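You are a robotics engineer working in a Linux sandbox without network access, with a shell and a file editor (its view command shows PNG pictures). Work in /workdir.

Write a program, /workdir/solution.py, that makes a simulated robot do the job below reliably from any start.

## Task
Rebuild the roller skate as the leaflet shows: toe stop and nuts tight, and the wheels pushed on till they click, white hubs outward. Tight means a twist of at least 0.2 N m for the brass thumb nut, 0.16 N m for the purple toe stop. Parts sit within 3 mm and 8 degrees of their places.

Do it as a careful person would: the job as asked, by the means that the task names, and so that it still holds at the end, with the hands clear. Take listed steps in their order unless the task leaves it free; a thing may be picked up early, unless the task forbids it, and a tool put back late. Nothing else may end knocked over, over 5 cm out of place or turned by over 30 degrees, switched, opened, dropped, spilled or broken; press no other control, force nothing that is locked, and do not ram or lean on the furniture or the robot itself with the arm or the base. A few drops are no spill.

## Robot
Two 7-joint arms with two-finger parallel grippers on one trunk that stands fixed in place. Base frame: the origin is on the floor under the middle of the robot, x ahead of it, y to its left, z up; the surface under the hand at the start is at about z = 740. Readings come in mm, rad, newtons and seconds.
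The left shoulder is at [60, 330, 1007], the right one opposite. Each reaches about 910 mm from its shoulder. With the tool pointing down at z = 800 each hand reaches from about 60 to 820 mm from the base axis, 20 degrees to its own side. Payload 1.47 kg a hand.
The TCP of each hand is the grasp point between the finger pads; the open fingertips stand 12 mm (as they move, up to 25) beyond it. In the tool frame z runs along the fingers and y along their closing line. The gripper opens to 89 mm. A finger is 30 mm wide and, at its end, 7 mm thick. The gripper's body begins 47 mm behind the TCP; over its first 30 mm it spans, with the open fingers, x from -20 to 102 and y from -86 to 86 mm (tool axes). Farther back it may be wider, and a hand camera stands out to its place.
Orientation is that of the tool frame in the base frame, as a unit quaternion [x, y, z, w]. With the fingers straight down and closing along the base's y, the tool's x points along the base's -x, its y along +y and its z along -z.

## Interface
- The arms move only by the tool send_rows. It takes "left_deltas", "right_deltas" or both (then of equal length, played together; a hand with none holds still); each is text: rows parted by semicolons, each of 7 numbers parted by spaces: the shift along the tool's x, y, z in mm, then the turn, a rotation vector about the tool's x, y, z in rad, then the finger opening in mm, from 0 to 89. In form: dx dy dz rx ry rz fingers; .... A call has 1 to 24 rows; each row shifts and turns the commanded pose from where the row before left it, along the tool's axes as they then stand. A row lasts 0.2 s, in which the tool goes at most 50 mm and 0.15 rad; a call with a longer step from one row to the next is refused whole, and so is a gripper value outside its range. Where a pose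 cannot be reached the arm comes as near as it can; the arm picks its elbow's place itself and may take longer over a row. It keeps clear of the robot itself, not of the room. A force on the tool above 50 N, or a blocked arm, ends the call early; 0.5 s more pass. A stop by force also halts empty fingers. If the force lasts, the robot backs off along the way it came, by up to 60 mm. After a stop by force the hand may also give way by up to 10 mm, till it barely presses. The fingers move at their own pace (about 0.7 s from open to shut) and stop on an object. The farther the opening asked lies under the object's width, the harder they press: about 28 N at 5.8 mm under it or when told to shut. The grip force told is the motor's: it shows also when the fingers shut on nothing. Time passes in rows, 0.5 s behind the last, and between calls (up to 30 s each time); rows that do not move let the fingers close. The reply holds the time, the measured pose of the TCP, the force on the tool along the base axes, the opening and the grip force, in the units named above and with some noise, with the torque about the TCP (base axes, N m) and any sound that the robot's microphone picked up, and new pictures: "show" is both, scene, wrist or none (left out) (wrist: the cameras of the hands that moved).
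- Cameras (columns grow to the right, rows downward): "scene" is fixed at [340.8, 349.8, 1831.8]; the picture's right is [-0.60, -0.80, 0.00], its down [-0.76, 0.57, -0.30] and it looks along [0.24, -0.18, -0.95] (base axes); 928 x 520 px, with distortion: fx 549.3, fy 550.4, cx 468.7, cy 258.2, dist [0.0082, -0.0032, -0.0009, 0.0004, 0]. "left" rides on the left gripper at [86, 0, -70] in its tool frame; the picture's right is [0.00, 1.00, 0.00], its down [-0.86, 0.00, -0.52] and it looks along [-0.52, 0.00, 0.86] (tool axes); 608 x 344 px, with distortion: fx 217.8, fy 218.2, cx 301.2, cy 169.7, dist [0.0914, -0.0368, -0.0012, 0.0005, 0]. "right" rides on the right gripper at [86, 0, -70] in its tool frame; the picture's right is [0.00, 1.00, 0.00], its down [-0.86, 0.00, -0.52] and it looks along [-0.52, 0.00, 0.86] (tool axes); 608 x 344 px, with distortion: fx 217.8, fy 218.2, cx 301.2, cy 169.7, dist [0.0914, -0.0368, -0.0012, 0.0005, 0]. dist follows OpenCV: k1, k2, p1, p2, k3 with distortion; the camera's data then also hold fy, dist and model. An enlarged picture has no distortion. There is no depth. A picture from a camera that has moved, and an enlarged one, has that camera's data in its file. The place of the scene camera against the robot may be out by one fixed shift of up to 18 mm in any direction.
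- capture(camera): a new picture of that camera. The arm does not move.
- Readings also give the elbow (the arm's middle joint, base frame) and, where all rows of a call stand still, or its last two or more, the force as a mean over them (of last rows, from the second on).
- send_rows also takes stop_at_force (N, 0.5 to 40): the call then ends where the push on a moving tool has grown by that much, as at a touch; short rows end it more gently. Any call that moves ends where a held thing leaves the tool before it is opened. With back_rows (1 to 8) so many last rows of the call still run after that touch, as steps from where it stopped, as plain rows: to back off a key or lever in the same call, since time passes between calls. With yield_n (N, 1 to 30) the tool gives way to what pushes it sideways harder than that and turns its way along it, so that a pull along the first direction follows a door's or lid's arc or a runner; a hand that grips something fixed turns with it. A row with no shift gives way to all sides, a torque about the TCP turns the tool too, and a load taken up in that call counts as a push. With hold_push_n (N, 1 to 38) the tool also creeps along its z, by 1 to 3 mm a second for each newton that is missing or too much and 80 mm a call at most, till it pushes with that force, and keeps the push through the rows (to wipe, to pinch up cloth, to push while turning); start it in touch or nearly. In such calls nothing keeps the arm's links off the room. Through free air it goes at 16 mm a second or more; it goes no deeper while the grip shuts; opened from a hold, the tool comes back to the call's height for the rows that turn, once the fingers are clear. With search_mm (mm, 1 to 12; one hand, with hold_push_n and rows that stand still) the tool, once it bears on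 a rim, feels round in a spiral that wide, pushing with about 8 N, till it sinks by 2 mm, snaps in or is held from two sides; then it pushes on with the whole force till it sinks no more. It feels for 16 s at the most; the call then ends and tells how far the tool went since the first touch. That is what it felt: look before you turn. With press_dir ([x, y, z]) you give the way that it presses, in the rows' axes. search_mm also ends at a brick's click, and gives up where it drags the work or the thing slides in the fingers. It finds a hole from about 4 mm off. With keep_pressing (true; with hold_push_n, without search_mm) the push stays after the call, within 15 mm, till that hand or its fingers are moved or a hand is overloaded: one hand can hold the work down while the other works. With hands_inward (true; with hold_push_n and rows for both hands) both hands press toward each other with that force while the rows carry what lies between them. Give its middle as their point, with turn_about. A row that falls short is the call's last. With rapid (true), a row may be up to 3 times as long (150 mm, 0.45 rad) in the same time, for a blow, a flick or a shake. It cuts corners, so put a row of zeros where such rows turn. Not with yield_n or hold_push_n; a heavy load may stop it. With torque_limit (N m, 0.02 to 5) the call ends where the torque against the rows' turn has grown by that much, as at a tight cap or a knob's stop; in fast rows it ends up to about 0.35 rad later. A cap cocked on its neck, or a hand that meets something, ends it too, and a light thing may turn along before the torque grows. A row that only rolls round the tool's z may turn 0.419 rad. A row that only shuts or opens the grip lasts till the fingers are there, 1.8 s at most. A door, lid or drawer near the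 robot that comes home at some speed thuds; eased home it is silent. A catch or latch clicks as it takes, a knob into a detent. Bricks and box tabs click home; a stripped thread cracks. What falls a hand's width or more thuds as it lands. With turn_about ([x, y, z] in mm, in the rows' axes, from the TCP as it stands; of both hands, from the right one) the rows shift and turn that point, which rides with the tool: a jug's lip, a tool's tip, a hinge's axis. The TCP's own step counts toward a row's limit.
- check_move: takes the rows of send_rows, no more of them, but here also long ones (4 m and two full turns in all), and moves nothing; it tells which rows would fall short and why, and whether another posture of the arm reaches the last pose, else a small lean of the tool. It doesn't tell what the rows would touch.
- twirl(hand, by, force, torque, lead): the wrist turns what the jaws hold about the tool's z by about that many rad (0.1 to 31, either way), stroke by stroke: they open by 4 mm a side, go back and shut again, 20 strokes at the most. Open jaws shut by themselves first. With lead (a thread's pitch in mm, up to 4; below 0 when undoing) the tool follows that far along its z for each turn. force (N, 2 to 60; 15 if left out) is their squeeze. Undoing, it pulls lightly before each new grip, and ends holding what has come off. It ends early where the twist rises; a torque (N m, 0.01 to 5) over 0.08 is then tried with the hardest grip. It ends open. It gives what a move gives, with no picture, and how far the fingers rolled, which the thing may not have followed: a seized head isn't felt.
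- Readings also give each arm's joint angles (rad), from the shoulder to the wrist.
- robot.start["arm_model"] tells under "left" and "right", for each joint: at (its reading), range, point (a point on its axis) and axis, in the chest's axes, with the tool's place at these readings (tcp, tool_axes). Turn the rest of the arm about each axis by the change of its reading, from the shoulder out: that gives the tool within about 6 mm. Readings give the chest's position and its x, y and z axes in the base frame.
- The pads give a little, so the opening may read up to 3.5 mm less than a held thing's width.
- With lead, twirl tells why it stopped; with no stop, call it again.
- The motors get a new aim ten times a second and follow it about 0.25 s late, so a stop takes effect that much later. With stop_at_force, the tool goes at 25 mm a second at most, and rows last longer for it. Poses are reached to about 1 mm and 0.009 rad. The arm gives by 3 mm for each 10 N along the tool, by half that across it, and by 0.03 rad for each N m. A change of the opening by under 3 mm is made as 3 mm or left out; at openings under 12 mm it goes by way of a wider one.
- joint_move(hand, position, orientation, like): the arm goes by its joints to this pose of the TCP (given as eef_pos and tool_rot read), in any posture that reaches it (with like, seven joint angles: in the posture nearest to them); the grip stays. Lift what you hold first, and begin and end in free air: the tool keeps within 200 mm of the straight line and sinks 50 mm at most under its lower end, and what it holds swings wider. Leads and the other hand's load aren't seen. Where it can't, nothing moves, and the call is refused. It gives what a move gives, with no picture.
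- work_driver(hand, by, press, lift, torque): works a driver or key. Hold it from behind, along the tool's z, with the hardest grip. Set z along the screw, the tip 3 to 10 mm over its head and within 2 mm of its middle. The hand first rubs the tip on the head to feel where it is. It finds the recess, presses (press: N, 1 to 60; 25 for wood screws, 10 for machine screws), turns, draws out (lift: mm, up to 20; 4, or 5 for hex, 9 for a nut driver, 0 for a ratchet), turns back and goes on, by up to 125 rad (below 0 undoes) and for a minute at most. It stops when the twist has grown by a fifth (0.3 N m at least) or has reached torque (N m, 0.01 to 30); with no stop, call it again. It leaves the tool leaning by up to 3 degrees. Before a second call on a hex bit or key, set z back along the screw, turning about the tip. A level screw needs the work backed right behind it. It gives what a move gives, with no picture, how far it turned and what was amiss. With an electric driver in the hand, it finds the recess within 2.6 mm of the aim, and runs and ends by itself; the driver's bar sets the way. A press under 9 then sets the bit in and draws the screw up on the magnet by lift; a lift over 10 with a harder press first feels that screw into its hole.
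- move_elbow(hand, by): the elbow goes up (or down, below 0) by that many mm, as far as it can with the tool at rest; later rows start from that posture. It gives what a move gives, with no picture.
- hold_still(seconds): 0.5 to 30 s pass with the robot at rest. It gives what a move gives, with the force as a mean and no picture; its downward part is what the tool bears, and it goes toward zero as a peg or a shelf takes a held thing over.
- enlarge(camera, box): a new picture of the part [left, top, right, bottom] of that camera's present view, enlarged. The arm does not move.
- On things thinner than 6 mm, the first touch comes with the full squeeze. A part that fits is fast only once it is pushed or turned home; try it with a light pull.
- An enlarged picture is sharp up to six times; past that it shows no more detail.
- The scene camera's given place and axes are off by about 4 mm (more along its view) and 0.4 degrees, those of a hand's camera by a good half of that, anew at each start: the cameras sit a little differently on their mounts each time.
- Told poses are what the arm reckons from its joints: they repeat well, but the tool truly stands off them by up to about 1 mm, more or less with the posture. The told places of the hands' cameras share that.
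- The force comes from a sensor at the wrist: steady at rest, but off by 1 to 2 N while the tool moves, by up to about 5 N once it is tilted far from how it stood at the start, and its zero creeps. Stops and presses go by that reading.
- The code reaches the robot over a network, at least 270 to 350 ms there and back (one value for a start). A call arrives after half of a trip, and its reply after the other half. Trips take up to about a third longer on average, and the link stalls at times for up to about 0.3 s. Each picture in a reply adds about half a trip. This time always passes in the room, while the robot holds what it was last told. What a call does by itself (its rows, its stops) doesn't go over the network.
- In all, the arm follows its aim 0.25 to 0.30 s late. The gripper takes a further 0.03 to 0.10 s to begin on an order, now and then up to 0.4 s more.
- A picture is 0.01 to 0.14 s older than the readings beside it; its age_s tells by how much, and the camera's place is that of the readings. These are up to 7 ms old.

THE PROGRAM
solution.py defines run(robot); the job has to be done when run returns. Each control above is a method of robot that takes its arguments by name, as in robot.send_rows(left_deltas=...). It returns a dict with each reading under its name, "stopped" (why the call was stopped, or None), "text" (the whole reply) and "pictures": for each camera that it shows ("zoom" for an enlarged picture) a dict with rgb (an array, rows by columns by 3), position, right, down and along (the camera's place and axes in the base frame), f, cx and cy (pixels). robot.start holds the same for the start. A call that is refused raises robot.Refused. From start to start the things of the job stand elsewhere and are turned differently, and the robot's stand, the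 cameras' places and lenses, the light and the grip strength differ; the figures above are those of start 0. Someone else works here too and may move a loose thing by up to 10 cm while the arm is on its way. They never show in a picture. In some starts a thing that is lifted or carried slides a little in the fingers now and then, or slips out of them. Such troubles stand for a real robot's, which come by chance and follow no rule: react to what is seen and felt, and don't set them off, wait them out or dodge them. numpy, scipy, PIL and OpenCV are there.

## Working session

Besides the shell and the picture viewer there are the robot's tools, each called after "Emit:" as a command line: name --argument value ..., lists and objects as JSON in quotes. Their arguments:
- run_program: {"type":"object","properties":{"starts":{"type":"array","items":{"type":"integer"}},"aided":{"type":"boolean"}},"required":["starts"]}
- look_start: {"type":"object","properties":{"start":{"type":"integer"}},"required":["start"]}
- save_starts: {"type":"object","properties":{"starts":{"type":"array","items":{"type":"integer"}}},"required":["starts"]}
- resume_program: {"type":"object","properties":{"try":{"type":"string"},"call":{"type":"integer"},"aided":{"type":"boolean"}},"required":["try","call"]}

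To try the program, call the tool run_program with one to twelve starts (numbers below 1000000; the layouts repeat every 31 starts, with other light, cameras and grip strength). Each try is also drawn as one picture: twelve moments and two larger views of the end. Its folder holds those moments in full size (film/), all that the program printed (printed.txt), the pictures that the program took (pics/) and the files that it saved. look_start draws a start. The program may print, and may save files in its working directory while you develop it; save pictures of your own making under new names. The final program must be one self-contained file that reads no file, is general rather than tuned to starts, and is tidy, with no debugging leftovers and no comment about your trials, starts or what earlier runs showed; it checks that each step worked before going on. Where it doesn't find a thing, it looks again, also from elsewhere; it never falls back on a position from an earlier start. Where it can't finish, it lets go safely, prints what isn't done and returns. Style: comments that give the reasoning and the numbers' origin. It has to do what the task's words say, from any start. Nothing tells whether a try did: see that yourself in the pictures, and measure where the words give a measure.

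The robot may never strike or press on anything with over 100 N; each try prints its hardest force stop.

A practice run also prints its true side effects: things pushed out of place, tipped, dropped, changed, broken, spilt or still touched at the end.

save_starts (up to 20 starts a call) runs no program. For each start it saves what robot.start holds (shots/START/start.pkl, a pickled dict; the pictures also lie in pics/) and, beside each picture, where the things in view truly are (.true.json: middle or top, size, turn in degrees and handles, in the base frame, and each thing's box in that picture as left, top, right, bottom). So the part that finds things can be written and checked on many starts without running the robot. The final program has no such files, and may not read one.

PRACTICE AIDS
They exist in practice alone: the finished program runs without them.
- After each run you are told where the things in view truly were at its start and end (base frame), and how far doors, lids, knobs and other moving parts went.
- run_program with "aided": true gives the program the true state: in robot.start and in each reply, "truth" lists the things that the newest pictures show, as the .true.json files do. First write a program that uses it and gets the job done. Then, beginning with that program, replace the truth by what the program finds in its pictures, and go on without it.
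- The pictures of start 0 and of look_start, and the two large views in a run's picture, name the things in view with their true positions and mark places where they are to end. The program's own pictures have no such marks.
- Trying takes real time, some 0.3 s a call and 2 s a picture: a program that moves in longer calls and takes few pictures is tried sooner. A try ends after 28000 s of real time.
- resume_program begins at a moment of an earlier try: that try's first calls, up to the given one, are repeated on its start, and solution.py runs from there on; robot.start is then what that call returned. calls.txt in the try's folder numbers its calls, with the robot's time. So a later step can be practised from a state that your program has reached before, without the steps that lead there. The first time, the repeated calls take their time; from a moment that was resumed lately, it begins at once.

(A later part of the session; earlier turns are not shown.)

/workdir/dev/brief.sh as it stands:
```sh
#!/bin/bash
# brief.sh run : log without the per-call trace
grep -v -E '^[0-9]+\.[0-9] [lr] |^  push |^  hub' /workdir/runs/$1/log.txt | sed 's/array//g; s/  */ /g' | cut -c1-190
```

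```bash
cd /workdir/dev; grep -n '== front left wheel' ../runs/055_start93/log.txt; awk '/== front left wheel/{f=1} f' ../runs/055_start93/log.txt | sed 's/array//g; s/  */ /g' | cut -c1-200 | head -150; ls ../runs/055_start93/f*.jpg | tail -12
```

```text
958:== front left wheel: left cost 3.29 from [586.12 332.56 780.5 ] z [ 0.16  0.23 -0.96] -> [ 0.84 -0.24 -0.49] arc 0
== front left wheel: left cost 3.29 from [586.12 332.56 780.5 ] z [ 0.16 0.23 -0.96] -> [ 0.84 -0.24 -0.49] arc 0
1510.7 r move<rise<use p[ 614.2 12. 1045.4] F[0.5 0.7 0. ] M[-0.1 0.05 -0.05] g65.0 q0.7 0.3 -0.0 1.6 -0.4 0.9 -0.7
1512.9 r swing<park<use p[ 471.5 -412.7 1110.2] F[ 0.4 0.7 -0.3] M[-0.11 0.02 -0.06] g65.0 q-0.2 -0.6 -0.0 2.3 -0.0 0.9 0.0
1516.0 l swing<take<attempt p[ 585.7 331. 1044.5] F[ 1.1 -0.6 0.1] M[0.08 0.15 0.05] g65.0 q0.1 0.0 0.0 1.8 -0.3 1.1 1.8
1518.3 l move<take<attempt p[585.6 331.5 848.4] F[ 0.9 -0.5 0.1] M[0.08 0.13 0.05] g74.1 q0.1 0.3 -0.0 2.1 -0.4 0.6 2.0
 pick wheel 0.5 (([585.38, 332.22, 779.52]), ([-0.73, -0.34, -0.98]), ([-0. , -0. , 0.08]))
1522.7 l move<take<attempt p[585.1 331.8 783.9] F[ 1. -0.4 -0.2] M[0.07 0.13 0.05] g74.1 q0.1 0.4 -0.0 2.1 -0.5 0.5 2.1
1524.7 l fingers<take<attempt p[584.9 331.8 783.8] F[ 0.7 -0.5 -0.1] M[0.07 0.12 0.05] g52.8 q0.1 0.4 -0.1 2.1 -0.5 0.5 2.1
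1531.1 l move<carry<slide_on p[ 622.8 256.1 1022.8] F[ 1. 0. -1.] M[-0.01 0.07 0.01] g52.8 q0.2 -0.1 -0.0 2.3 -0.2 0.3 0.0
1535.5 l move<carry<slide_on p[650.5 199.6 944.3] F[ 1.4 -0.1 -0.9] M[-0.03 0.06 -0.03] g52.8 q0.5 0.3 -0.4 2.4 -0.3 -0.6 -1.1
 held 0.62 [-0.36 -0.16 -0.98] [-0. -0. -0.] slid 0.63 [-0.93 -0.05 -0.52] [-0.03 -1.24 0. ]
 host 0.71 [ 0.16 0.25 -0.82] pin 0.35 [-0.11 0.01 -0.02]
1538.2 l move<slide_on<attempt p[650.5 191.8 943.9] F[ 1.4 0. -1.1] M[-0.04 0.05 -0.05] g52.8 q0.5 0.3 -0.4 2.4 -0.3 -0.6 -1.2
1542.1 l press<slide_on<attempt p[650. 161.3 943.7] F[-2.1 6.9 0.2] M[-0.06 0.04 -0.11] g52.8 q0.6 0.3 -0.4 2.4 -0.1 -0.6 -1.2
1543.1 l move<ease<press p[649.5 161.2 943.7] F[ 2.4 2.6 -1. ] M[-0.04 0.03 -0.02] g52.8 q0.6 0.3 -0.4 2.4 -0.1 -0.6 -1.2
1544.2 l move<ease<press p[649. 161.3 943.8] F[ 2.1 2.4 -1.5] M[-0.04 0.05 -0.03] g52.8 q0.6 0.3 -0.4 2.4 -0.1 -0.6 -1.2
1545.3 l move<ease<press p[649.2 161.2 943.7] F[ 0.6 2.7 -0.6] M[-0.04 0.07 -0.04] g52.8 q0.6 0.3 -0.4 2.4 -0.1 -0.6 -1.2
1546.4 l move<ease<press p[649.2 161.2 943.7] F[ 1.4 1.2 -0.6] M[-0.04 0.06 -0.03] g52.8 q0.6 0.3 -0.4 2.4 -0.1 -0.6 -1.2
 pressed -0.12 [ 0.93 0.31 -0.24]
 push 0.0 1.2 [ 1.38 -0.02 -0.6 ]
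1547.5 l move<push_home<attempt p[649.4 161.2 943.5] F[-0.3 4.4 -0.4] M[-0.06 0.05 -0.08] g52.8 q0.6 0.3 -0.4 2.4 -0.1 -0.6 -1.2
 push -0.0 4.4 [-0.37 0.01 -0.41]
1548.5 l move<push_home<attempt p[649.3 161.1 943.5] F[-0.5 8.3 0.3] M[-0.05 0.07 -0.09] g52.8 q0.6 0.3 -0.4 2.4 -0.1 -0.6 -1.2
 push 0.1 8.3 [-0.63 0.01 0.29]
1549.6 l move<push_home<attempt p[649.1 160.9 943.4] F[-2.8 12.5 0.8] M[-0.07 0.06 -0.15] g52.8 q0.6 0.3 -0.4 2.4 -0.1 -0.6 -1.2
 push 0.3 12.5 [-3. 0.05 0.78]
1550.7 l move<push_home<attempt p[648.8 160.4 943.7] F[-1.8 16.2 -0.1] M[-0.1 0.06 -0.1 ] g52.8 q0.6 0.3 -0.4 2.4 -0.1 -0.6 -1.3
 push 0.81 16.2 [-2.06 0.03 -0.12]
1551.8 l move<push_home<attempt p[648.4 160.2 943.7] F[-0.6 20.1 0. ] M[-0.12 0.05 -0.09] g52.8 q0.7 0.3 -0.4 2.4 -0.1 -0.6 -1.3
 push 1.01 20.1 [-0.92 0.01 -0.03]
1552.9 l move<push_home<attempt p[648.3 160.2 943.7] F[-0.4 23.6 0.3] M[-0.11 0.06 -0.13] g52.8 q0.7 0.3 -0.4 2.4 -0.1 -0.6 -1.3
 push 1.01 23.6 [-0.77 0.01 0.26]
1553.9 l move<push_home<attempt p[648.3 160. 943.7] F[-1.8 27.6 0.8] M[-0.06 0.05 -0.17] g52.8 q0.7 0.3 -0.4 2.4 -0.0 -0.6 -1.3
 push 1.21 27.6 [-2.24 0.03 0.76]
1555.0 l move<push_home<attempt p[648.2 159.6 943.6] F[-1.2 31.1 0.9] M[ 0.05 0.04 -0.12] g52.8 q0.7 0.3 -0.4 2.4 -0.0 -0.6 -1.3
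 push 1.62 31.1 [-1.69 0.03 0.85]
1556.0 l move<push_home<attempt p[648.2 159.3 943.6] F[-0.9 34.8 1.1] M[ 0.13 0.04 -0.07] g52.8 q0.7 0.3 -0.4 2.4 0.0 -0.6 -1.3
 push 1.92 34.8 [-1.45 0.02 1.05]
1557.2 l move<push_home<attempt p[648.3 158.1 943.6] F[ 0.2 36.8 0. ] M[0.25 0.07 0.06] g52.8 q0.7 0.3 -0.4 2.4 0.0 -0.6 -1.3
 push 3.11 36.8 [-0.38 0.01 -0.06]
1558.2 l move<push_home<attempt p[647.6 142.9 943.8] F[ 0.9 25.3 0.5] M[0.15 0.03 0.11] g52.8 q0.8 0.3 -0.4 2.4 0.1 -0.6 -1.3
 push 18.32 25.3 [ 0.5 -0.01 0.46]
1559.7 l move<push_home<attempt p[647.5 143. 943.6] F[ 0.9 0.6 -1.1] M[-0.04 0.04 -0.02] g52.8 q0.7 0.3 -0.4 2.4 0.1 -0.6 -1.3
1560.9 l fingers<release<let_go p[647.6 142.9 943.8] F[1.1 0. 0. ] M[-0.05 0.03 -0.05] g65.0 q0.7 0.3 -0.4 2.4 0.1 -0.6 -1.3
1562.2 l move<release<let_go p[629.9 147.6 953.6] F[ 1.2 -0.1 -0.4] M[-0.03 0.02 -0.02] g65.0 q0.8 0.3 -0.5 2.4 0.1 -0.6 -1.4
1564.0 l move<let_go<attempt p[630.5 181.7 954.1] F[ 1.3 0.1 -0.3] M[-0.04 0.05 -0.04] g65.0 q0.7 0.2 -0.4 2.5 -0.1 -0.6 -1.3
1566.0 l move<rise<use p[ 603.9 188.6 1045.5] F[ 1.1 -0.3 0. ] M[0. 0.06 0.02] g65.0 q0.8 -0.1 -0.4 2.5 0.5 -0.3 -1.9
1567.5 l fingers<push_with_fingertips<attempt p[ 604.2 188.8 1045.4] F[ 1. 0. -0.5] M[-0.04 0.01 -0.03] g0.0 q0.8 -0.1 -0.4 2.5 0.5 -0.3 -1.9
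1569.9 l swing<push_with_fingertips<attempt p[ 636.8 213.2 1045.2] F[ 0.9 0.1 -0.4] M[-0.04 0.01 -0.03] g0.0 q0.4 0.0 -0.4 2.4 -0.6 -0.3 -0.9
1571.7 l move<push_with_fingertips<attempt p[636.6 212.7 952.4] F[ 1.2 0.1 -0.2] M[-0.04 0.05 -0.05] g0.0 q0.5 0.3 -0.4 2.4 -0.4 -0.6 -1.1
1575.0 l press<push_with_fingertips<attempt p[636.1 193.7 953.2] F[0.1 5.7 0.3] M[-0.04 -0.01 0.03] g0.0 q0.6 0.3 -0.4 2.4 -0.3 -0.6 -1.2
1576.1 l move<ease<press p[635.9 193.8 953.1] F[ 2.2 3.5 -0.4] M[-0.03 0. 0.04] g0.0 q0.6 0.3 -0.4 2.4 -0.3 -0.6 -1.2
1577.2 l move<ease<press p[636.1 193.9 953.1] F[ 0.8 3. -0.3] M[-0.04 -0.01 0.01] g0.0 q0.5 0.3 -0.4 2.4 -0.3 -0.6 -1.2
1578.2 l move<ease<press p[635.9 193.9 953.1] F[ 1.4 2.6 -0.5] M[-0.05 -0.05 0.03] g0.0 q0.5 0.3 -0.4 2.4 -0.3 -0.6 -1.2
1579.3 l move<ease<press p[635.9 194. 953.1] F[ 1.3 1.7 -0.6] M[-0.06 -0.04 0. ] g0.0 q0.5 0.3 -0.4 2.4 -0.3 -0.6 -1.2
 push 0.0 1.7 [ 1.27 -0.02 -0.6 ]
1580.4 l move<push_home<push_with_fingertips p[636.3 193.7 952.9] F[-0.3 4.3 0.6] M[-0.06 -0.03 0.02] g0.0 q0.6 0.3 -0.4 2.4 -0.3 -0.6 -1.2
 push 0.29 4.3 [-0.38 0.01 0.59]
1581.5 l move<push_home<push_with_fingertips p[636.3 193.4 952.9] F[-0.2 8. -0.1] M[-0.03 -0.06 0.08] g0.0 q0.6 0.3 -0.4 2.4 -0.2 -0.6 -1.2
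 push 0.59 8.0 [-0.34 0.01 -0.11]
1582.6 l move<push_home<push_with_fingertips p[636.6 193. 953. ] F[-1.8 12.1 0.9] M[-0.02 -0.02 0.09] g0.0 q0.6 0.3 -0.4 2.4 -0.2 -0.6 -1.2
 push 0.99 12.1 [-2.01 0.03 0.88]
1583.6 l move<push_home<push_with_fingertips p[636.1 192.8 952.8] F[-0.1 14.8 0.2] M[ 0.01 -0.04 0.19] g0.0 q0.6 0.3 -0.4 2.4 -0.2 -0.6 -1.2
 push 1.2 14.8 [-0.36 0.01 0.17]
1584.7 l move<push_home<push_with_fingertips p[635.7 192.6 952.5] F[-1.2 18.8 0.9] M[ 0.03 -0.03 0.24] g0.0 q0.6 0.3 -0.4 2.4 -0.2 -0.6 -1.2
 push 1.4 18.8 [-1.53 0.03 0.87]
1585.7 l move<push_home<push_with_fingertips p[635.8 192.4 952.7] F[-1.9 23. 0.3] M[ 0.06 -0.01 0.3 ] g0.0 q0.6 0.3 -0.4 2.4 -0.1 -0.6 -1.3
 push 1.6 23.0 [-2.31 0.04 0.26]
1586.9 l move<push_home<push_with_fingertips p[635.5 192.2 952.6] F[-1.8 26.3 0.6] M[ 0.09 -0.01 0.36] g0.0 q0.6 0.3 -0.4 2.4 -0.1 -0.6 -1.3
 push 1.81 26.3 [-2.27 0.04 0.55]
1588.0 l move<push_home<push_with_fingertips p[635.4 191.9 952.9] F[-0.3 29.5 0.2] M[ 0.14 -0.04 0.49] g0.0 q0.6 0.3 -0.4 2.5 -0.1 -0.6 -1.3
 push 2.11 29.5 [-0.82 0.01 0.15]
1589.0 l move<push_home<push_with_fingertips p[635.2 191.7 953. ] F[-0.7 33.3 0.7] M[ 0.16 -0.02 0.53] g0.0 q0.7 0.3 -0.4 2.5 -0.1 -0.6 -1.3
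 push 2.31 33.3 [-1.29 0.02 0.64]
1590.6 l move<push_home<push_with_fingertips p[635.1 192.2 952.9] F[ 2. 2.4 -1. ] M[-0.02 -0.01 0.04] g0.0 q0.7 0.2 -0.5 2.5 -0.0 -0.6 -1.3 stops so far: 1 stopped in row 1 (left hand): the arm was bl
 push 1.81 2.4 [ 1.96 -0.03 -1. ]
1591.7 l move<push_home<push_with_fingertips p[635.6 192. 952.8] F[-0.9 6.8 0.3] M[-0.02 0. 0.06] g0.0 q0.7 0.3 -0.5 2.5 -0.0 -0.6 -1.3 stops so far: 1
 push 2.01 6.8 [-1.02 0.02 0.29]
1592.7 l move<push_home<push_with_fingertips p[635.5 191.8 952.9] F[-1.3 9.8 0.6] M[ 0. -0.01 0.12] g0.0 q0.7 0.3 -0.5 2.4 -0.0 -0.6 -1.3 stops so far: 1
 push 2.21 9.8 [-1.47 0.03 0.58]
1593.8 l move<push_home<push_with_fingertips p[635.2 191.5 952.7] F[-1.2 13.8 0.8] M[ 0.02 -0.02 0.18] g0.0 q0.7 0.3 -0.5 2.5 0.0 -0.6 -1.3 stops so far: 1
 push 2.51 13.8 [-1.44 0.02 0.77]
1594.8 l move<push_home<push_with_fingertips p[635. 191.3 952.6] F[-1.1 19. 0.2] M[0.06 0.02 0.24] g0.0 q0.7 0.3 -0.5 2.4 0.1 -0.6 -1.4 stops so far: 1
 push 2.72 19.0 [-1.44 0.03 0.17]
1595.9 l move<push_home<push_with_fingertips p[634.9 191.2 952.6] F[-1.5 21.4 0.3] M[ 0.17 -0.01 0.44] g0.0 q0.7 0.3 -0.5 2.4 0.1 -0.6 -1.4 stops so far: 1
 push 2.82 21.4 [-1.88 0.03 0.26]
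1597.0 l move<push_home<push_with_fingertips p[634.7 191. 952.7] F[-2. 23.5 0.5] M[0.18 0.04 0.52] g0.0 q0.8 0.3 -0.5 2.4 0.1 -0.6 -1.4 stops so far: 1
 push 3.02 23.5 [-2.42 0.04 0.46]
1598.1 l move<push_home<push_with_fingertips p[634.2 191. 952.8] F[-0.3 27.3 0. ] M[ 0.06 -0.07 0.34] g0.0 q0.8 0.3 -0.5 2.4 0.1 -0.6 -1.4 stops so far: 1
 push 3.03 27.3 [-0.78 0.01 -0.05]
1599.1 l move<push_home<push_with_fingertips p[633.9 190.7 952.9] F[-1.5 32.8 1.4] M[0.26 0.03 0.63] g0.0 q0.8 0.3 -0.5 2.4 0.2 -0.6 -1.4 stops so far: 1
 push 3.34 32.8 [-2.08 0.03 1.34]
1600.2 l move<push_home<push_with_fingertips p[633.7 190.5 953.1] F[-3.2 36.1 3.2] M[0.07 0.01 0.38] g0.0 q0.8 0.3 -0.5 2.4 0.2 -0.6 -1.4 stops so far: 1
 push 3.54 36.0 [-3.84 0.06 3.13]
1601.8 l move<push_home<push_with_fingertips p[633.7 190.8 953.1] F[ 2.5 3. -0.6] M[-0.04 0.02 0.01] g0.0 q0.8 0.3 -0.5 2.4 0.2 -0.6 -1.4 stops so far: 2 stopped in row 1 (left hand): the arm was bloc
 push 3.24 3.0 [ 2.45 -0.04 -0.61]
1602.9 l move<push_home<push_with_fingertips p[634.1 190.8 952.8] F[-0.9 6.8 0.1] M[-0.01 0.02 0.01] g0.0 q0.8 0.3 -0.5 2.4 0.2 -0.6 -1.4 stops so far: 2
 push 3.23 6.8 [-1.02 0.02 0.09]
1603.9 l move<push_home<push_with_fingertips p[633.8 190.5 952.9] F[-1.6 10.1 0.6] M[ 0.01 -0.01 0.07] g0.0 q0.8 0.3 -0.5 2.4 0.3 -0.6 -1.5 stops so far: 2
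 push 3.54 10.1 [-1.78 0.03 0.58]
1605.0 l move<push_home<push_with_fingertips p[633.7 190.3 953. ] F[ 0.3 14.1 -0.5] M[ 0.06 -0.01 0.14] g0.0 q0.9 0.3 -0.5 2.4 0.3 -0.6 -1.5 stops so far: 2
 push 3.74 14.1 [ 0.05 0. -0.53]
1606.1 l move<push_home<push_with_fingertips p[633.6 190. 952.8] F[-2.2 18.1 1. ] M[0.07 0. 0.17] g0.0 q0.9 0.3 -0.5 2.4 0.3 -0.6 -1.5 stops so far: 2
1607.5 l move<push_home<push_with_fingertips p[633.8 190.2 952.8] F[ 0.5 3.2 -0.8] M[-0.02 -0.02 0. ] g0.0 q0.9 0.3 -0.5 2.4 0.3 -0.6 -1.5 stops so far: 2
1609.0 l move<push_with_fingertips<attempt p[633.5 203.4 953.1] F[ 0.8 0.5 -0.8] M[-0.06 -0.07 -0.09] g0.0 q0.8 0.3 -0.5 2.5 0.2 -0.6 -1.5 stops so far: 2
1610.7 l fingers<push_with_fingertips<attempt p[633.9 203.9 953.2] F[ 1.1 0.3 -0.8] M[-0.05 -0.03 -0.05] g65.4 q0.8 0.3 -0.5 2.5 0.2 -0.6 -1.5 stops so far: 2
 seated 0.39 [ 1.06 -1.23 -1.65] [ 0.49 -0.87 0. ]
CHECKPOINT 820
1614.1 l move<rise<use p[ 607.6 209.8 1045.1] F[ 1.1 0.3 -0.9] M[-0.05 -0.04 -0.04] g65.4 q1.1 -0.1 -0.6 2.4 1.1 -0.4 -2.3 stops so far: 2
1617.9 l swing<overlook<inspect p[ 690.3 312.5 1044.7] F[ 0.8 0.1 -0.5] M[-0.03 0.07 -0.01] g65.4 q0.1 0.2 -0.0 1.8 0.0 0.7 -0.0 stops so far: 2
1619.2 l fingers<overlook<inspect p[ 690. 312.7 1044.3] F[ 0.9 0.3 -0.6] M[-0.05 0.07 -0.01] g88.9 q0.1 0.2 -0.0 1.7 0.0 0.8 -0.0 stops so far: 2
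 inspect rear left wheel 0.73 [-0.77 -0.27 1.32]
 hub 1.0 0.54 [173. 151. 108.] [168. 53. 60.]
 inspect front left wheel 0.73 [-0.11 -0.46 -0.91]
 hub 1.0 0.52 [39. 33. 21.] [162. 49. 56.]
1621.8 l swing<park<use p[ 436. 516.7 1109.7] F[ 0.9 0. -0.7] M[0.01 0.07 0.04] g88.9 q-0.4 -0.6 -0.0 2.3 -0.0 0.9 0.0 stops so far: 2
1624.0 r swing<overlook<inspect p[ 678. -111.9 1045.1] F[0.5 0.4 0. ] M[-0.08 0.07 -0.02] g65.0 q0.3 0.3 0.0 1.6 -0.0 0.8 0.0 stops so far: 2
1625.3 r fingers<overlook<inspect p[ 677.6 -112.7 1045. ] F[0.4 0.8 0.1] M[-0.11 0.06 -0.04] g88.9 q0.3 0.3 0.0 1.6 -0.0 0.8 0.0 stops so far: 2
 inspect rear right wheel 0.66 [ 0.27 0.48 -4.23]
 hub 1.0 0.55 [254. 254. 253.] [254. 127. 146.]
 inspect front right wheel 0.68 [ 0.43 -0.77 -1.55]
 hub 1.0 0.55 [253. 236. 182.] [245. 81. 102.]
1627.9 r swing<park<use p[ 471.2 -412.8 1110.1] F[1.1 1. 0.2] M[-0.15 0.14 -0.09] g88.9 q-0.2 -0.6 -0.0 2.3 -0.0 0.9 0.0 stops so far: 2
Not done: front left wheel not heard to click; front left wheel not seen with its white hub outward.
../runs/055_start93/f059_sight_rear_right_wheel.jpg
../runs/055_start93/f060_seated_rear_right_wheel.jpg
../runs/055_start93/f061_pick_wheel.jpg
../runs/055_start93/f062_sight_front_right_wheel.jpg
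../runs/055_start93/f063_seated_front_right_wheel.jpg
../runs/055_start93/f064_pick_wheel.jpg
../runs/055_start93/f065_sight_front_left_wheel.jpg
../runs/055_start93/f066_seated_front_left_wheel.jpg
../runs/055_start93/f067_inspect.jpg
../runs/055_start93/f068_inspect.jpg
../runs/055_start93/f069_inspect.jpg
../runs/055_start93/f070_inspect.jpg
```

```bash
cd /workdir/dev; ./brief.sh 055_start99 | awk '/== front truck/{f=1} f' | head -150; ls ../runs/055_start99/f*.jpg | wc -l
```

```text
== front truck: right cost 3.20 from [ 601.2 -335.9 778.08] z [-0.12 -0.36 -0.93] -> [ 0.16 0.34 -0.93] arc 0
 pick truck 0.63 (([ 601.68, -336.15, 777.88]), ([ 0.47, -0.25, -0.2 ]), ([-0. , -0. , -0.17]))
front truck: the truck slipped out of the fingers; trying again
 wide truck [ 615.21 -306.73 755. ] [[582.0, -308.0, 772.0], [569.0, -182.0, 772.0]]
 stray 0.58 [ 590.44 -311.46 760.61] [ 0.39 -0.39 0.84]
 two looks 0.62 [ 590.2 -310.99 759.56] [ 0.37 -0.39 0.84] leaning 0.62 [ 590.24 -310.98 759.39] [ 0.37 -0.39 0.84]
 air -0.9
 room -0.9 True
== front truck: right cost 5.00 from [ 590.21 -310.99 760.43] z [ 0.05 -0.4 -0.92] -> [ 0.34 0. -0.94] arc 0
 pick truck 0.59 (([ 590.62, -312.04, 759.49]), ([ 0.41, -1.04, -0.94]), ([ 0. , -0. , -0.68]))
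front truck: the truck slipped out of the fingers; trying again
 wide truck [ 621.66 -245.26 755. ] [[577.0, -185.0, 772.0], [615.0, -247.0, 772.0]]
 stray 0.61 [ 602.77 -220.91 762.46] [0.31 0.42 0.85]
 two looks 0.62 [ 602.69 -220.6 763.48] [0.31 0.43 0.85] leaning 0.62 [ 602.61 -220.65 763.64] [0.31 0.43 0.85]
 air 0.8
 room -10.6 True
 stray 0.58 [ 602.8 -220.9 762.44] [0.32 0.42 0.85]
 two looks 0.6 [ 602.65 -220.44 763.7 ] [0.31 0.43 0.85] leaning 0.6 [ 602.72 -220.43 763.49] [0.31 0.43 0.85]
 air 1.0
 room -10.5 True
 wide truck [ 549.54 -165.6 755. ] [[574.0, -188.0, 772.0], [584.0, -70.0, 762.0], [617.0, -246.0, 772.0], [378.0, -167.0, 762.0]]
 stray 0.57 [ 603.04 -220.89 761.22] [0.31 0.42 0.85]
 two looks 0.61 [ 602.79 -220.64 762.93] [0.31 0.42 0.86] leaning 0.62 [ 602.72 -220.69 763.06] [0.31 0.42 0.86]
 air 1.0
 room -10.7 True
 stray 0.26 [ 602.04 -104.61 782.36] [-0.79 0.41 -0.45]
 stray 0.6 [ 602.94 -220.78 761.84] [0.31 0.42 0.85]
 two looks 0.63 [ 602.86 -220.63 763.14] [0.31 0.42 0.85] leaning 0.63 [ 602.95 -220.62 762.83] [0.31 0.41 0.86]
 air 1.0
 room -10.9 True
 wide truck [ 549.95 -348.6 755. ] [[618.0, -242.0, 772.0], [381.0, -278.0, 762.0]]
 stray 0.65 [ 601.79 -222.28 767.28] [0.28 0.42 0.86]
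 two looks 0.61 [ 603.07 -220.4 762.15] [0.31 0.43 0.85] leaning 0.61 [ 603. -220.41 762.28] [0.3 0.43 0.85]
 air -0.8
 room -10.8 True
 stray 0.26 [ 446.64 -275.55 748.91] [-0.47 -0.36 0.81]
 wide truck [ 739.54 -165.18 755. ] [[576.0, -72.0, 762.0], [606.0, -242.0, 772.0], [570.0, -174.0, 772.0]]
 stray 0.33 [587.02 -88.01 779.44] [-0.85 0.52 -0.02]
 two looks 0.16 [ 575.29 -106.66 789.58] [-1. 0.03 -0.02] leaning 0.23 [590.41 -89.51 788.88] [-0.85 0.52 0.02]
 air -7.6
 room -11.2 False
 stray 0.59 [ 602.54 -221.48 761.97] [0.31 0.42 0.85]
 two looks 0.61 [ 602.69 -220.99 763.47] [0.3 0.43 0.85] leaning 0.61 [ 602.7 -220.98 763.42] [0.3 0.43 0.85]
 air 0.5
 room -11.1 True
 stray 0.46 [ 630.03 -213.97 790.49] [-1. -0.08 0.04]
 two looks 0.3 [ 626.32 -216.26 783.49] [-1. -0.05 -0.03] leaning 0.31 [ 627.51 -214.75 782.94] [-1. -0.05 0.05]
 air -8.5
 room -8.1 True
 wide truck [ 739.95 -348.18 755. ] [[608.0, -237.0, 772.0]]
 stray 0.71 [ 602.32 -220.58 762.35] [0.31 0.44 0.84]
 two looks 0.65 [ 602.63 -220.64 763.18] [0.3 0.43 0.85] leaning 0.65 [ 602.58 -220.71 763.3 ] [0.3 0.43 0.85]
 air 0.0
 room -11.0 True
 wide truck [549.13 17.4 755. ] [[601.0, -103.0, 762.0], [398.0, 49.0, 762.0], [530.0, -145.0, 772.0]]
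 stray 0.38 [605.01 -92.39 801.71] [-0.99 0.13 -0. ]
 two looks 0.2 [604.18 -77.64 767.71] [-0. 0.01 1. ] leaning 0.22 [603.86 -94.12 797.97] [-0.98 0.2 -0. ]
 air 5.6
 room 5.6 True
 wide truck [739.13 17.82 755. ] []
 wide truck [ 550.36 -531.6 755. ] []
 wide truck [ 740.36 -531.18 755. ] [[812.0, -510.0, 762.0]]
 wide truck [ 929.54 -164.75 755. ] [[976.0, -236.0, 762.0]]
 stray 0.43 [1025.03 -278.58 730.88] [ 0.9 0.04 -0.44]
 two looks 0.26 [1001.66 -287.89 802.42] [-1. -0.08 -0.06] leaning 0.3 [1005.3 -269.61 761.5 ] [ 0.89 0.19 -0.42]
 air 19.9
 room 19.9 False
 wide truck [ 929.95 -347.75 755. ] [[906.0, -516.0, 762.0], [978.0, -308.0, 762.0]]
 stray 0.28 [ 912.98 -512.22 778.52] [-0.93 -0.37 -0.06]
 wide truck [718.93 108.78 903.31] [[677.0, 109.0, 931.0], [616.0, 109.0, 923.0], [696.0, 109.0, 923.0], [776.0, 109.0, 923.0]]
 stray 0.19 [675.52 106.3 933.07] [-0.06 0.42 0.9 ]
 stray 0.36 [692.2 123.13 943.05] [-0.99 0.07 0.13]
 two looks 0.28 [693.24 123.28 948.9 ] [-1. 0.05 0.07] leaning 0.27 [691.58 122.71 949.32] [-1. 0.03 0.09]
 air 167.3
 room -1.8 True
 stray 0.39 [705.53 92.4 941.03] [-0.91 -0.42 0.02]
 two looks 0.27 [672.5 109.66 901.07] [ 0.02 -0. 1. ] leaning 0.25 [684.28 89.97 886.65] [ 1. 0.01 -0.03]
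 air 139.7
 room -14.1 True
 stray 0.49 [805.47 114.27 941.66] [-0.99 -0.1 0.01]
 two looks 0.31 [765.03 109.38 919.86] [ 0.09 -0.02 1. ] leaning 0.31 [803.29 110.5 948.89] [-0.99 -0.14 0.02]
 air 160.8
 room -5.9 True
 wide truck [929.13 18.25 755. ] [[978.0, 170.0, 762.0]]
 stray 0.36 [985.55 184.94 778.17] [-0.53 0.02 -0.85]
 two looks 0.26 [985.22 196.64 730.92] [-0.03 -0.01 1. ] leaning 0.28 [1034.61 187.98 722.58] [ 0.86 -0.05 -0.5 ]
 air -32.1
 room -32.1 False
 wide truck [ 930.36 -530.75 755. ] [[900.0, -527.0, 762.0], [979.0, -437.0, 762.0], [817.0, -505.0, 762.0]]
 stray 0.36 [ 899.21 -539.37 777.94] [-0.92 -0.39 -0.05]
 two looks 0.27 [ 902.04 -516.32 802.1 ] [-1. 0. 0.01] leaning 0.28 [ 908.02 -505.34 790.74] [-0.83 0.02 0.56]
 air 21.0
 room 21.0 True
 wide truck [548.72 200.4 755. ] [[374.0, 192.0, 762.0]]
 stray 0.29 [445.03 195.18 761.45] [-0.84 0.1 0.54]
 wide truck [738.72 200.82 755. ] [[787.0, 269.0, 762.0]]
 stray 0.41 [859.72 264.07 780.21] [-1. -0.08 0.02]
 two looks 0.21 [862.16 266.13 767.64] [-1. -0.03 0.02] leaning 0.22 [863.66 266.39 721.31] [ 1. 0.05 -0.02]
 air -13.7
 room -13.7 True
 wide truck [928.72 201.25 755. ] [[788.0, 270.0, 762.0], [976.0, 268.0, 762.0], [889.0, 320.0, 762.0], [818.0, 340.0, 762.0]]
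 stray 0.47 [849.14 259.79 778.9 ] [-0.91 -0.41 -0.03]
 two looks 0.2 [859.08 259.93 787.84] [-1. -0.04 -0.02] leaning 0.24 [850.39 259.61 782.58] [-0.93 -0.37 -0.03]
 air 6.1
 room 6.1 False
 stray 0.3 [780.88 312.99 774.75] [-0.55 0.39 0.74]
 wide truck [548.31 383.4 755. ] [[386.0, 300.0, 762.0]]
 wide truck [738.31 383.82 755. ] [[806.0, 282.0, 762.0], [810.0, 405.0, 762.0], [818.0, 478.0, 762.0]]
 stray 0.45 [795.99 331.24 780.55] [-1. 0.05 0.03]
 two looks 0.34 [796.11 335.42 780.4 ] [-0.99 -0.1 0.04] leaning 0.37 [795.99 334.98 780.57] [-1. -0.07 0.04]
 air -1.5
 room 0.0 False
 stray 0.37 [822.41 364.19 771.95] [-0.5 -0.36 0.79]
 two looks 0.3 [813.58 358.66 797.3 ] [-0.03 -0.07 1. ] leaning 0.32 [811.59 362.47 810.63] [-0.55 -0.17 0.82]
 air 34.2
 room 34.2 False
 wide truck [928.31 384.25 755. ] [[888.0, 403.0, 762.0], [787.0, 263.0, 762.0], [807.0, 404.0, 762.0], [820.0, 330.0, 762.0], [817.0, 479.0, 762.0], [882.0, 266.0, 762.0]]
 stray 0.33 [833.82 268.9 780.13] [-1. -0.03 0.01]
 stray 0.28 [813.84 316.15 745.46] [ 0.75 -0.43 0.5 ]
 wide truck [547.9 566.39 755. ] []
 wide truck [737.9 566.82 755. ] [[788.0, 659.0, 762.0], [824.0, 463.0, 762.0]]
 stray 0.33 [824.93 628.47 778.83] [-0.87 -0.5 0.02]
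 two looks 0.34 [823.42 618.94 775.54] [-1. 0. 0.03] leaning 0.29 [825. 634.88 776.89] [-1. -0.01 0.02]
 air -5.5
 room 0.0 False
 wide truck [927.9 567.25 755. ] [[950.0, 468.0, 762.0], [916.0, 673.0, 762.0], [786.0, 653.0, 762.0], [821.0, 468.0, 762.0], [834.0, 710.0, 762.0]]
DEFEAT a truck is not to be found
Not done: front truck not fitted; rear blue cushion not fitted; front blue cushion not fitted; upper rear steel washer not fitted; upper front steel washer not fitted; rear brass thumb nut n
128
```

```bash
cd /workdir/dev; grep -n -E 'hub|^board|== .*wheel' ../runs/055_start93/log.txt | sed 's/array//g; s/  */ /g' | cut -c1-200; grep -n -A22 'def white_side_out' models.py geo.py; ls ../runs/055_start93/ | head -20; ls ../runs/055_start93/pics | head -30
```

```text
11:board 1 0.69 [686.57 449.62 750.5 ] [0. 0. 2.26]
12: hub 1.0 0.43 [37. 31. 18.] [84. 36. 27.]
13: hub 1.0 0.28 [170. 140. 91.] [165. 61. 48.]
17:board -1 0.6 [ 752.96 -148.87 750.75] [0. 0. 0.52]
18: hub 1.0 0.37 [244. 221. 173.] [249. 87. 101.]
19: hub 1.0 0.21 [255. 251. 222.] [244. 139. 137.]
837:== rear left wheel: left cost 3.48 from [583.43 400.51 780.5 ] z [ 0.18 -0.22 -0.96] -> [ 0.49 -0.23 -0.84] arc 0
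878:== rear right wheel: right cost 4.18 from [646.94 -36.82 780.75] z [-0. 0.42 -0.91] -> [ 0.79 0.42 -0.45] arc 0
919:== front right wheel: right cost 3.43 from [ 647.55 -104.82 780.75] z [ 0.17 0. -0.98] -> [ 0.5 -0.01 -0.87] arc 0
958:== front left wheel: left cost 3.29 from [586.12 332.56 780.5 ] z [ 0.16 0.23 -0.96] -> [ 0.84 -0.24 -0.49] arc 0
1070: hub 1.0 0.54 [173. 151. 108.] [168. 53. 60.]
1072: hub 1.0 0.52 [39. 33. 21.] [162. 49. 56.]
1077: hub 1.0 0.55 [254. 254. 253.] [254. 127. 146.]
1079: hub 1.0 0.55 [253. 236. 182.] [245. 81. 102.]
1081:Not done: front left wheel not heard to click; front left wheel not seen with its white hub outward.
models.py:246:def white_side_out(view, T):
models.py-247-    """A wheel's pose with z toward its white hub, if the camera sees enough of one side to tell."""
models.py-248-    side = math.copysign(1, (view.eye - T[:3, 3]) @ T[:3, 2])
models.py-249-    face = T[:3, 3] + side * WHEEL.height / 2 * T[:3, 2]
models.py-250-    if side * unit(view.eye - face) @ T[:3, 2] < 0.2:
models.py-251-        return T
models.py-252-    hub, tyre = (np.median(colours_at(view, circle(face, T[:3, :3], r, 1)[0]), 0) for r in (12, 21))
models.py-253-    print('  hub', side, round(side * unit(view.eye - face) @ T[:3, 2], 2), hub, tyre)  #D
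models.py-254-    is_white = hub[1] > 0.5 * tyre[0]  # a white hub is about as green as the pink beside it is red, a black one a fifth
models.py-255-    return T if is_white == (side > 0) else T @ pose(R=spin(math.pi * X))
calls.txt
ck109.pkl
ck123.pkl
ck139.pkl
ck155.pkl
ck172.pkl
ck190.pkl
ck209.pkl
ck223.pkl
ck240.pkl
ck25.pkl
ck259.pkl
ck275.pkl
ck450.pkl
ck670.pkl
ck698.pkl
ck726.pkl
ck752.pkl
ck820.pkl
f001_pads.jpg
000_left.json
000_left.png
000_right.json
000_right.png
000_scene.json
000_scene.png
004_scene.json
004_scene.png
005_left.json
005_left.png
006_right.json
006_right.png
008_zoom.json
008_zoom.png
011_zoom.json
011_zoom.png
014_left.json
014_left.png
016_zoom.json
016_zoom.png
017_zoom.json
017_zoom.png
020_zoom.json
020_zoom.png
025_zoom.json
025_zoom.png
028_zoom.json
028_zoom.png
029_zoom.json
029_zoom.png
```

```bash
cd /workdir/dev; cat models.py
```

```text
# ---------------------------------------------------------------- the kit
# Sizes are those of the kit's parts, measured with the hand cameras.

TABLE_Z = 740.0     # the task's height of the top; every grip and fit measures its own heights
PLATE_HEIGHT = 160.0
BOARD_THICKNESS = 10.0

# Skate frame: the middle of the plate's top between the kingpins, x toward the heel, z up.
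KINGPIN_X = {'front': -42.0, 'rear': 42.0}
SEAT_TOP, KINGPIN_TOP = 8.0, 58.0
STUD_X, BOSS_TOP, STUD_TOP = -111.0, 14.0, 26.0


def skate_shape():
    solids = [box((-121, 103), (-19.6, 19.6), (-3, 0)),
              post(10.7, 0, BOSS_TOP - 0.4, STUD_X), post(4, BOSS_TOP, STUD_TOP - 1.3, STUD_X),
              post(3, BOSS_TOP, STUD_TOP, STUD_X, drawn=False),
              # sole, boot and stand matter only as things to keep clear of
              post(44, -45, -4, -88, drawn=False), box((-88, 122), (-46, 46), (-45, -4), False),
              box((-108, 0), (-34, 34), (-62, -45), False), box((-50, 0), (-38, 38), (-95, -45), False),
              box((0, 122), (-47, 47), (-PLATE_HEIGHT, -45), False)]
    circles = [(STUD_X, 0, STUD_TOP, 3.0)]
    for x in KINGPIN_X.values():
        cup = x + math.copysign(36, x)
        solids += [post(12.2, 0, SEAT_TOP - 0.5, x), post(4.55, SEAT_TOP, 46, x),
                   post(4.87, 46, KINGPIN_TOP - 1.3, x), post(4, 46, KINGPIN_TOP, x, drawn=False),
                   post(8, 0, 13.8, cup)]
        circles += [(x, 0, KINGPIN_TOP, 4.0), (cup, 0, 13.8, 5.7)]
    return Shape(solids, circles)


SKATE = skate_shape()


class Kind:
    """One sort of part. `width` is what the fingers span.

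    `ups` are the directions in its own frame that can point up as it lies on a level top.
    """

    def __init__(self, name, shape, width, height, colour, ups=(Z, X)):
        self.name, self.shape, self.width, self.height = name, shape, width, height
        self.colour, self.ups, self.two_sided = colour, unit(ups), len(ups) > 2
        self.skin = skin(shape.solids, 6)
        self.middle = self.skin.mean(0)
        self.radius = np.linalg.norm(self.skin - self.middle, axis=1).max()

    def lying(self, up, at, yaw=0.0):
        """Its pose with its middle over the point `at` and its lowest point as high as that."""
        R = spin(yaw * Z) @ frame(up).T
        return pose(at - R @ self.middle * (1, 1, 0) - (self.skin @ up).min() * Z, R)

    def lies(self, at):
        """All its poses at rest there, close enough together that one of them fits."""
        yaws = np.radians(np.arange(0, 360, 6))
        return [self.lying(up, at, yaw) for up in self.ups
                for yaw in (yaws if self is TRUCK or abs(up[2]) < 1 else [0])]

    def tumbles(self, T):
        """Poses in the place of T that it can take when it leans on something; a truck keeps its axle's bearing."""
        rolls = np.radians(np.arange(0, 360, 30))
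        if self is not TRUCK:
            return [pose(T[:3, 3], spin(yaw * Z) @ spin(rad(tilt) * Y))
                    for yaw in rolls for tilt in range(15, 180 if self is TOE_STOP else 90, 20)]
        return [pose(apply(T, AXLE) - R @ AXLE, R) for end in (-1, 1) for pitch in (-0.4, 0, 0.4) for roll in rolls
                for R in [spin((bearing(T[:3, 1]) + end * math.pi / 2) * Z) @ spin(pitch * X) @ spin(roll * Y)]]


def ring(name, height, radius, flat, chamfer, colour, drawn=True, ups=(Z, X)):
    """`flat` is the radius of its faces; over the height `chamfer` it widens from there to the full radius."""
    end, bore = height / 2, 5.33
    shape = Shape([post(radius, chamfer - end, end - chamfer, drawn=drawn, bore=bore),
                   post(flat, -end, end, drawn=False, bore=bore)],
                  [(0, 0, z, r) for z in (-end, end) for r in (bore, flat)])
    return Kind(name, shape, 2 * radius, height, colour, ups)


# Round parts have their origin in the middle and z along the hole: up on the skate, or outward for a wheel.
WASHER = ring('steel washer', 5.0, 13.4, 12.7, 0.75, 'steel')
ORANGE = ring('orange cushion', 12.0, 12.4, 11.95, 0.8, 'warm', 'outline')
BLUE = ring('blue cushion', 11.0, 12.35, 11.95, 0.9, 'blue', 'outline')
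NUT = ring('brass thumb nut', 11.0, 13.0, 12.8, 0.6, 'warm', 'outline', (Z, X, -Z))
TOE_STOP = Kind('toe stop', Shape([post(19, -4, 12.6), post(15.8, 0, 15.5, drawn=False),  # rubber, chamfer, cone
                                   post(19, -15.5, -4, taper=0.7)],
                                  [(0, 0, 15.5, 15.8), (0, 0, -15.5, 5.0)]),
                38.0, 31.0, 'purple', (Z, X, -Z))
WHEEL = Kind('wheel', Shape([post(26.85, -11.8, 11.8, drawn='outline'),  # tread, then the rounded sides
                             post(25.1, -15, 15, drawn=False)],
                            [(0, 0, z, r) for z in (-15, 15) for r in (25.1, 17)]  # the sides' rims, hubs and bore
                            + [(0, 0, -15, 5.4), (0, 0, 15, 4.1)]),
             54.0, 30.0, 'pink', (Z, X, -Z))

# Truck frame: the middle of its ring, x toward the pivot, y along the axle.
AXLE_X, AXLE_Z, TUBE_END, AXLE_END = 24.0, 12.0, 35.5, 63.3
AXLE, WHEEL_SEAT = np.array([AXLE_X, 0, AXLE_Z]), 36.0
TRUCK = Kind('truck', Shape([post(14.58, -3, 3, bore=5.45),
                             rod(6.9, (AXLE_X, -TUBE_END, AXLE_Z), (AXLE_X, TUBE_END, AXLE_Z)),
                             rod(3.8, (AXLE_X, -AXLE_END, AXLE_Z), (AXLE_X, AXLE_END, AXLE_Z)),
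                             box((28, 41), (-11.2, 11.2), (-2, 14)),  # block, link to the ring, pivot
                             box((12, 30), (-8, 8), (-3, 3), False),
                             post(3.6, -22, 0, 36, drawn='outline')], [(0, 0, s, 5.45) for s in (-3, 3)]),
             14.0, 6.0, 'steel',
             # upright on its stand; off that it rests on pivot, ring and one axle end, on its block, or upside down
             (Z, (0.39, 0.43, 0.81), (0.39, -0.43, 0.81), -X, (0.38, 0, -0.92)))


def board_layout(side):
    """The parts on a board and the board itself, from its top under the blue cushion, x away from the wheels.

    side: +1 where the nut lies toward +y, -1 for the mirror image. Washers and the truck stand on raised pegs.
    """
    parts = [(kind, pose((0, side * y, z))) for kind, y, z in
             ((WASHER, -110, 10.5), (ORANGE, -55, 6), (BLUE, 0, 5.5), (WASHER, 55, 10.5), (NUT, 113, 5.5))]
    parts.append((TRUCK, pose((-117, side * 68, 27.2))))
    parts += [(WHEEL, pose((-105, side * y, 30), frame(side * Y))) for y in (-113, -45)]
    solids = [box((-148, 38.5), (side * -143, side * 153), (-BOARD_THICKNESS, 0))]
    pegs = ((7, 8, 0, -110), (4, 17, 0, -110), (4, 12, 0, -55), (4, 12, 0, 0), (7, 8, 0, 55), (4, 17, 0, 55),
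            (11, 24, -117, 68), (4, 35, -117, 68))
    solids += [post(radius, 0, top, x, side * y, drawn=False) for radius, top, x, y in pegs]
    solids += [box((x - 2.5, x + 2.5), (side * y - 21, side * y + 21), (0, 6), False)  # the wheels' rails
               for x in (-120, -90) for y in (-113, -45)]
    return parts, Shape(solids)


# ---------------------------------------------------------------- the hand
# Tool frame. The figures are the task's, with the outline filled in from pictures of the hand.

OPEN = 89.0


def fingertip(gap):
    """How far the fingertips stand beyond the TCP: they swing on 55 mm links, from 12 mm (open) to 25."""
    return math.sqrt(55 ** 2 - (gap / 2 - 9) ** 2) - 30


def finger_solids(gap, pad=0.0):
    g, tip = gap / 2, fingertip(gap)
    return [box((-half - pad, half + pad), (s * (g + y0 - pad), s * (g + y1 + pad)), (tip + z0, tip + z1 + pad))
            for s in (-1, 1) for half, y0, y1, z0, z1 in
            ((15, 0, 7.5, -38, 0), (15, 5, 14, -42, -12), (12, 2, 25, -57, -36), (10, 10, 52, -100, -52))]


HAND_BODY = [box((-20, 20), (-45, 45), (-77, -47)), box((-32, 32), (-50, 50), (-135, -77)),
             post(44, -290, -135), box((-62, -30), (-18, 18), (-118, -72)),
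             box((72, 103), (-15, 15), (-98, -64)), rod(7, (30, 0, -120), (86, 0, -80))]


def pads_shape(gap):
    """The fingertips as the hand's own camera sees them: a rubber pad on a plate."""
    g, tip = gap / 2, fingertip(gap)
    return Shape([box((-15, 15), (s * (g + y0), s * (g + y1)), (tip - 70, tip + z1))
                  for s in (-1, 1) for y0, y1, z1 in ((0, 2, -1.0), (2.2, 7.6, -0.15))])


# ---------------------------------------------------------------- finding things

# Hue from and to (degrees), saturation from and to, brightness from and to.
COLOURS = {'pink': (325, 363, 0.45, 1, 0.15, 1), 'purple': (268, 322, 0.3, 1, 0.1, 1),
           'blue': (195, 250, 0.3, 1, 0.1, 1), 'orange': (12, 30, 0.7, 1, 0.25, 1),
           'wood': (26, 46, 0.4, 0.85, 0.2, 1), 'steel': (0, 360, 0, 0.55, 0.1, 1),
           'warm': (5, 70, 0.25, 1, 0.1, 1)}  # orange and brass as they look in any light; their sizes differ


def has_colour(rgb, name):
    hsv = cv2.cvtColor(np.atleast_2d(rgb).reshape(1, -1, 3).astype(np.float32) / 255, cv2.COLOR_RGB2HSV)
    h, s, v = hsv[0].T
    h0, h1, s0, s1, v0, v1 = COLOURS[name]
    return (((h - h0) % 360 <= h1 - h0) & (s >= s0) & (s <= s1) & (v >= v0) & (v <= v1)).reshape(np.shape(rgb)[:-1])


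def colours_at(view, points):
    """The picture's colours where these points are; black outside it."""
    uv = view.project(points).astype(np.float32)
    flat = uv.reshape(-1, uv.shape[-2], 2) if uv.ndim > 2 else uv[None]
    return cv2.remap(view.rgb, flat[..., 0], flat[..., 1], cv2.INTER_LINEAR).reshape(uv.shape[:-1] + (3,))


def blobs(view, colour, z, least, most):
    """Patches of a colour whose area at the height z lies between the two (mm²): their middles at that height."""
    mask = cv2.morphologyEx(has_colour(view.rgb, colour).astype(np.uint8), cv2.MORPH_CLOSE, np.ones((3, 3)))
    _, _, stats, middles = cv2.connectedComponentsWithStats(mask)
    found = [(stat[cv2.CC_STAT_AREA], view.on_level(uv, z)) for stat, uv in zip(stats[1:], middles[1:]) if stat[4] > 4]
    found = [(area * view.pixel_size(p) ** 2, p) for area, p in found if np.hypot(*p[:2]) < 1150]
    return [p for area, p in sorted(found, key=lambda f: -f[0]) if least < area < most]


def spot_boards(view):
    """Boards in a picture as (score, pose, side): from each blue patch, the turn that puts the rest in place."""
    z = TABLE_Z + BOARD_THICKNESS
    yaws = np.radians(np.arange(0, 360, 2))
    turns = Rotation.from_rotvec(yaws[:, None] * Z).as_matrix()
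    patch = np.array([(x, y, 0) for x in (-8, 0, 8) for y in (-8, 0, 8)])
    signs = [('pink', patch + (-105, -113, 35)), ('pink', patch + (-105, -45, 35)), ('orange', patch + (0, -55, 12)),
             ('wood', np.array([(x, y, 0) for x in (-45, 28) for y in (-125, -60, 20, 85, 140)]))]
    found = []
    for blue in blobs(view, 'blue', z + BLUE.height, 150, 900)[:8]:
        origin = np.r_[blue[:2], z]
        for side in (-1, 1):
            placing = (turns * (1, side, 1)).transpose(0, 2, 1)
            score = np.mean([has_colour(colours_at(view, origin + points @ placing), colour).mean(1)
                             for colour, points in signs], 0)
            score = sum(np.roll(score, k) for k in range(-2, 3)) / 5
            found.append((float(score.max()), pose(origin, turns[score.argmax()]), side))
    return sorted((f for f in found if f[0] > 0.55), key=lambda f: -f[0])


def strangeness(view, kind, point, boards, known):
    """How much each pixel round the point looks like a stray part, from 0 to 1.

    It must have the part's colour, lie on no `known` solid, and differ in tint from the boards, from the table
    and from what is usual round it. Tints are ratios of red, green and blue, which shadows hardly change.
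    """
    size = view.pixel_size(point)
    light = np.log(cv2.GaussianBlur(view.rgb, (0, 0), 1).astype(np.float32) + 12)
    tint = np.clip(128 + 100 * (light - light.mean(2, keepdims=True)), 0, 255).astype(np.uint8)
    usual = [cv2.medianBlur(tint, 2 * min(int(55 / size), 100) + 1)]  # over twice a wheel's width
    for margin in (-20, 20):  # along the boards' edges: on the wood, and on the table
        rim = skin([box((-148 - margin, 38 + margin), (-148 - margin, 148 + margin), (-1, 0))], 12)
        rim = rim[(np.abs(rim[:, 0] + 55) > 92 + margin) | (np.abs(rim[:, 1]) > 147 + margin)]
        uv = view.project(np.concatenate([apply(board, rim) for board in boards]))
        uv = uv[view.inside(uv)].astype(int)
        usual += [np.median(tint[uv[:, 1], uv[:, 0]], 0)] if len(uv) > 10 else []
    unlike = np.min([np.linalg.norm(np.float32(tint) - other, axis=2) for other in usual], 0)
    unlike = np.clip(unlike / 12 - 0.5, 0, 1)  # steel, the faintest, differs by 12 to 30
    strange = np.float32(unlike * has_colour(view.rgb, kind.colour))
    for solid in known + view.screens:
        hull = cv2.convexHull(np.clip(view.project(skin([solid], 10)), -3000, 3000).astype(np.int32))
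        cv2.fillConvexPoly(strange, hull, 0)
    return cv2.morphologyEx(strange, cv2.MORPH_OPEN, np.ones((math.ceil(3.5 / size),) * 2))  # edges mix two tints


def suspects(view, strange, kind, point):
    """Up to six strange lumps within 170 mm of the point, at its height; the near ones count for more."""
    size, lumps = view.pixel_size(point), []
    blurred = cv2.GaussianBlur(strange, (0, 0), 7 / size)
    while blurred.max() > 0.12:
        _, most, _, at = cv2.minMaxLoc(blurred)
        spot = view.on_level(at, point[2])
        lumps.append((np.linalg.norm(spot - point), most, spot))
        cv2.circle(blurred, at, int((kind.radius + 10) / size), 0.0, -1)
    return [spot for away, _, spot in sorted(lumps, key=lambda lump: lump[0] / 300 - lump[1]) if away < 170][:6]


def white_side_out(view, T):
    """A wheel's pose with z toward its white hub, if the camera sees enough of one side to tell."""
    side = math.copysign(1, (view.eye - T[:3, 3]) @ T[:3, 2])
    face = T[:3, 3] + side * WHEEL.height / 2 * T[:3, 2]
    if side * unit(view.eye - face) @ T[:3, 2] < 0.2:
        return T
    hub, tyre = (np.median(colours_at(view, circle(face, T[:3, :3], r, 1)[0]), 0) for r in (12, 21))
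    print('  hub', side, round(side * unit(view.eye - face) @ T[:3, 2], 2), hub, tyre)  #D
    is_white = hub[1] > 0.5 * tyre[0]  # a white hub is about as green as the pink beside it is red, a black one a fifth
    return T if is_white == (side > 0) else T @ pose(R=spin(math.pi * X))
```

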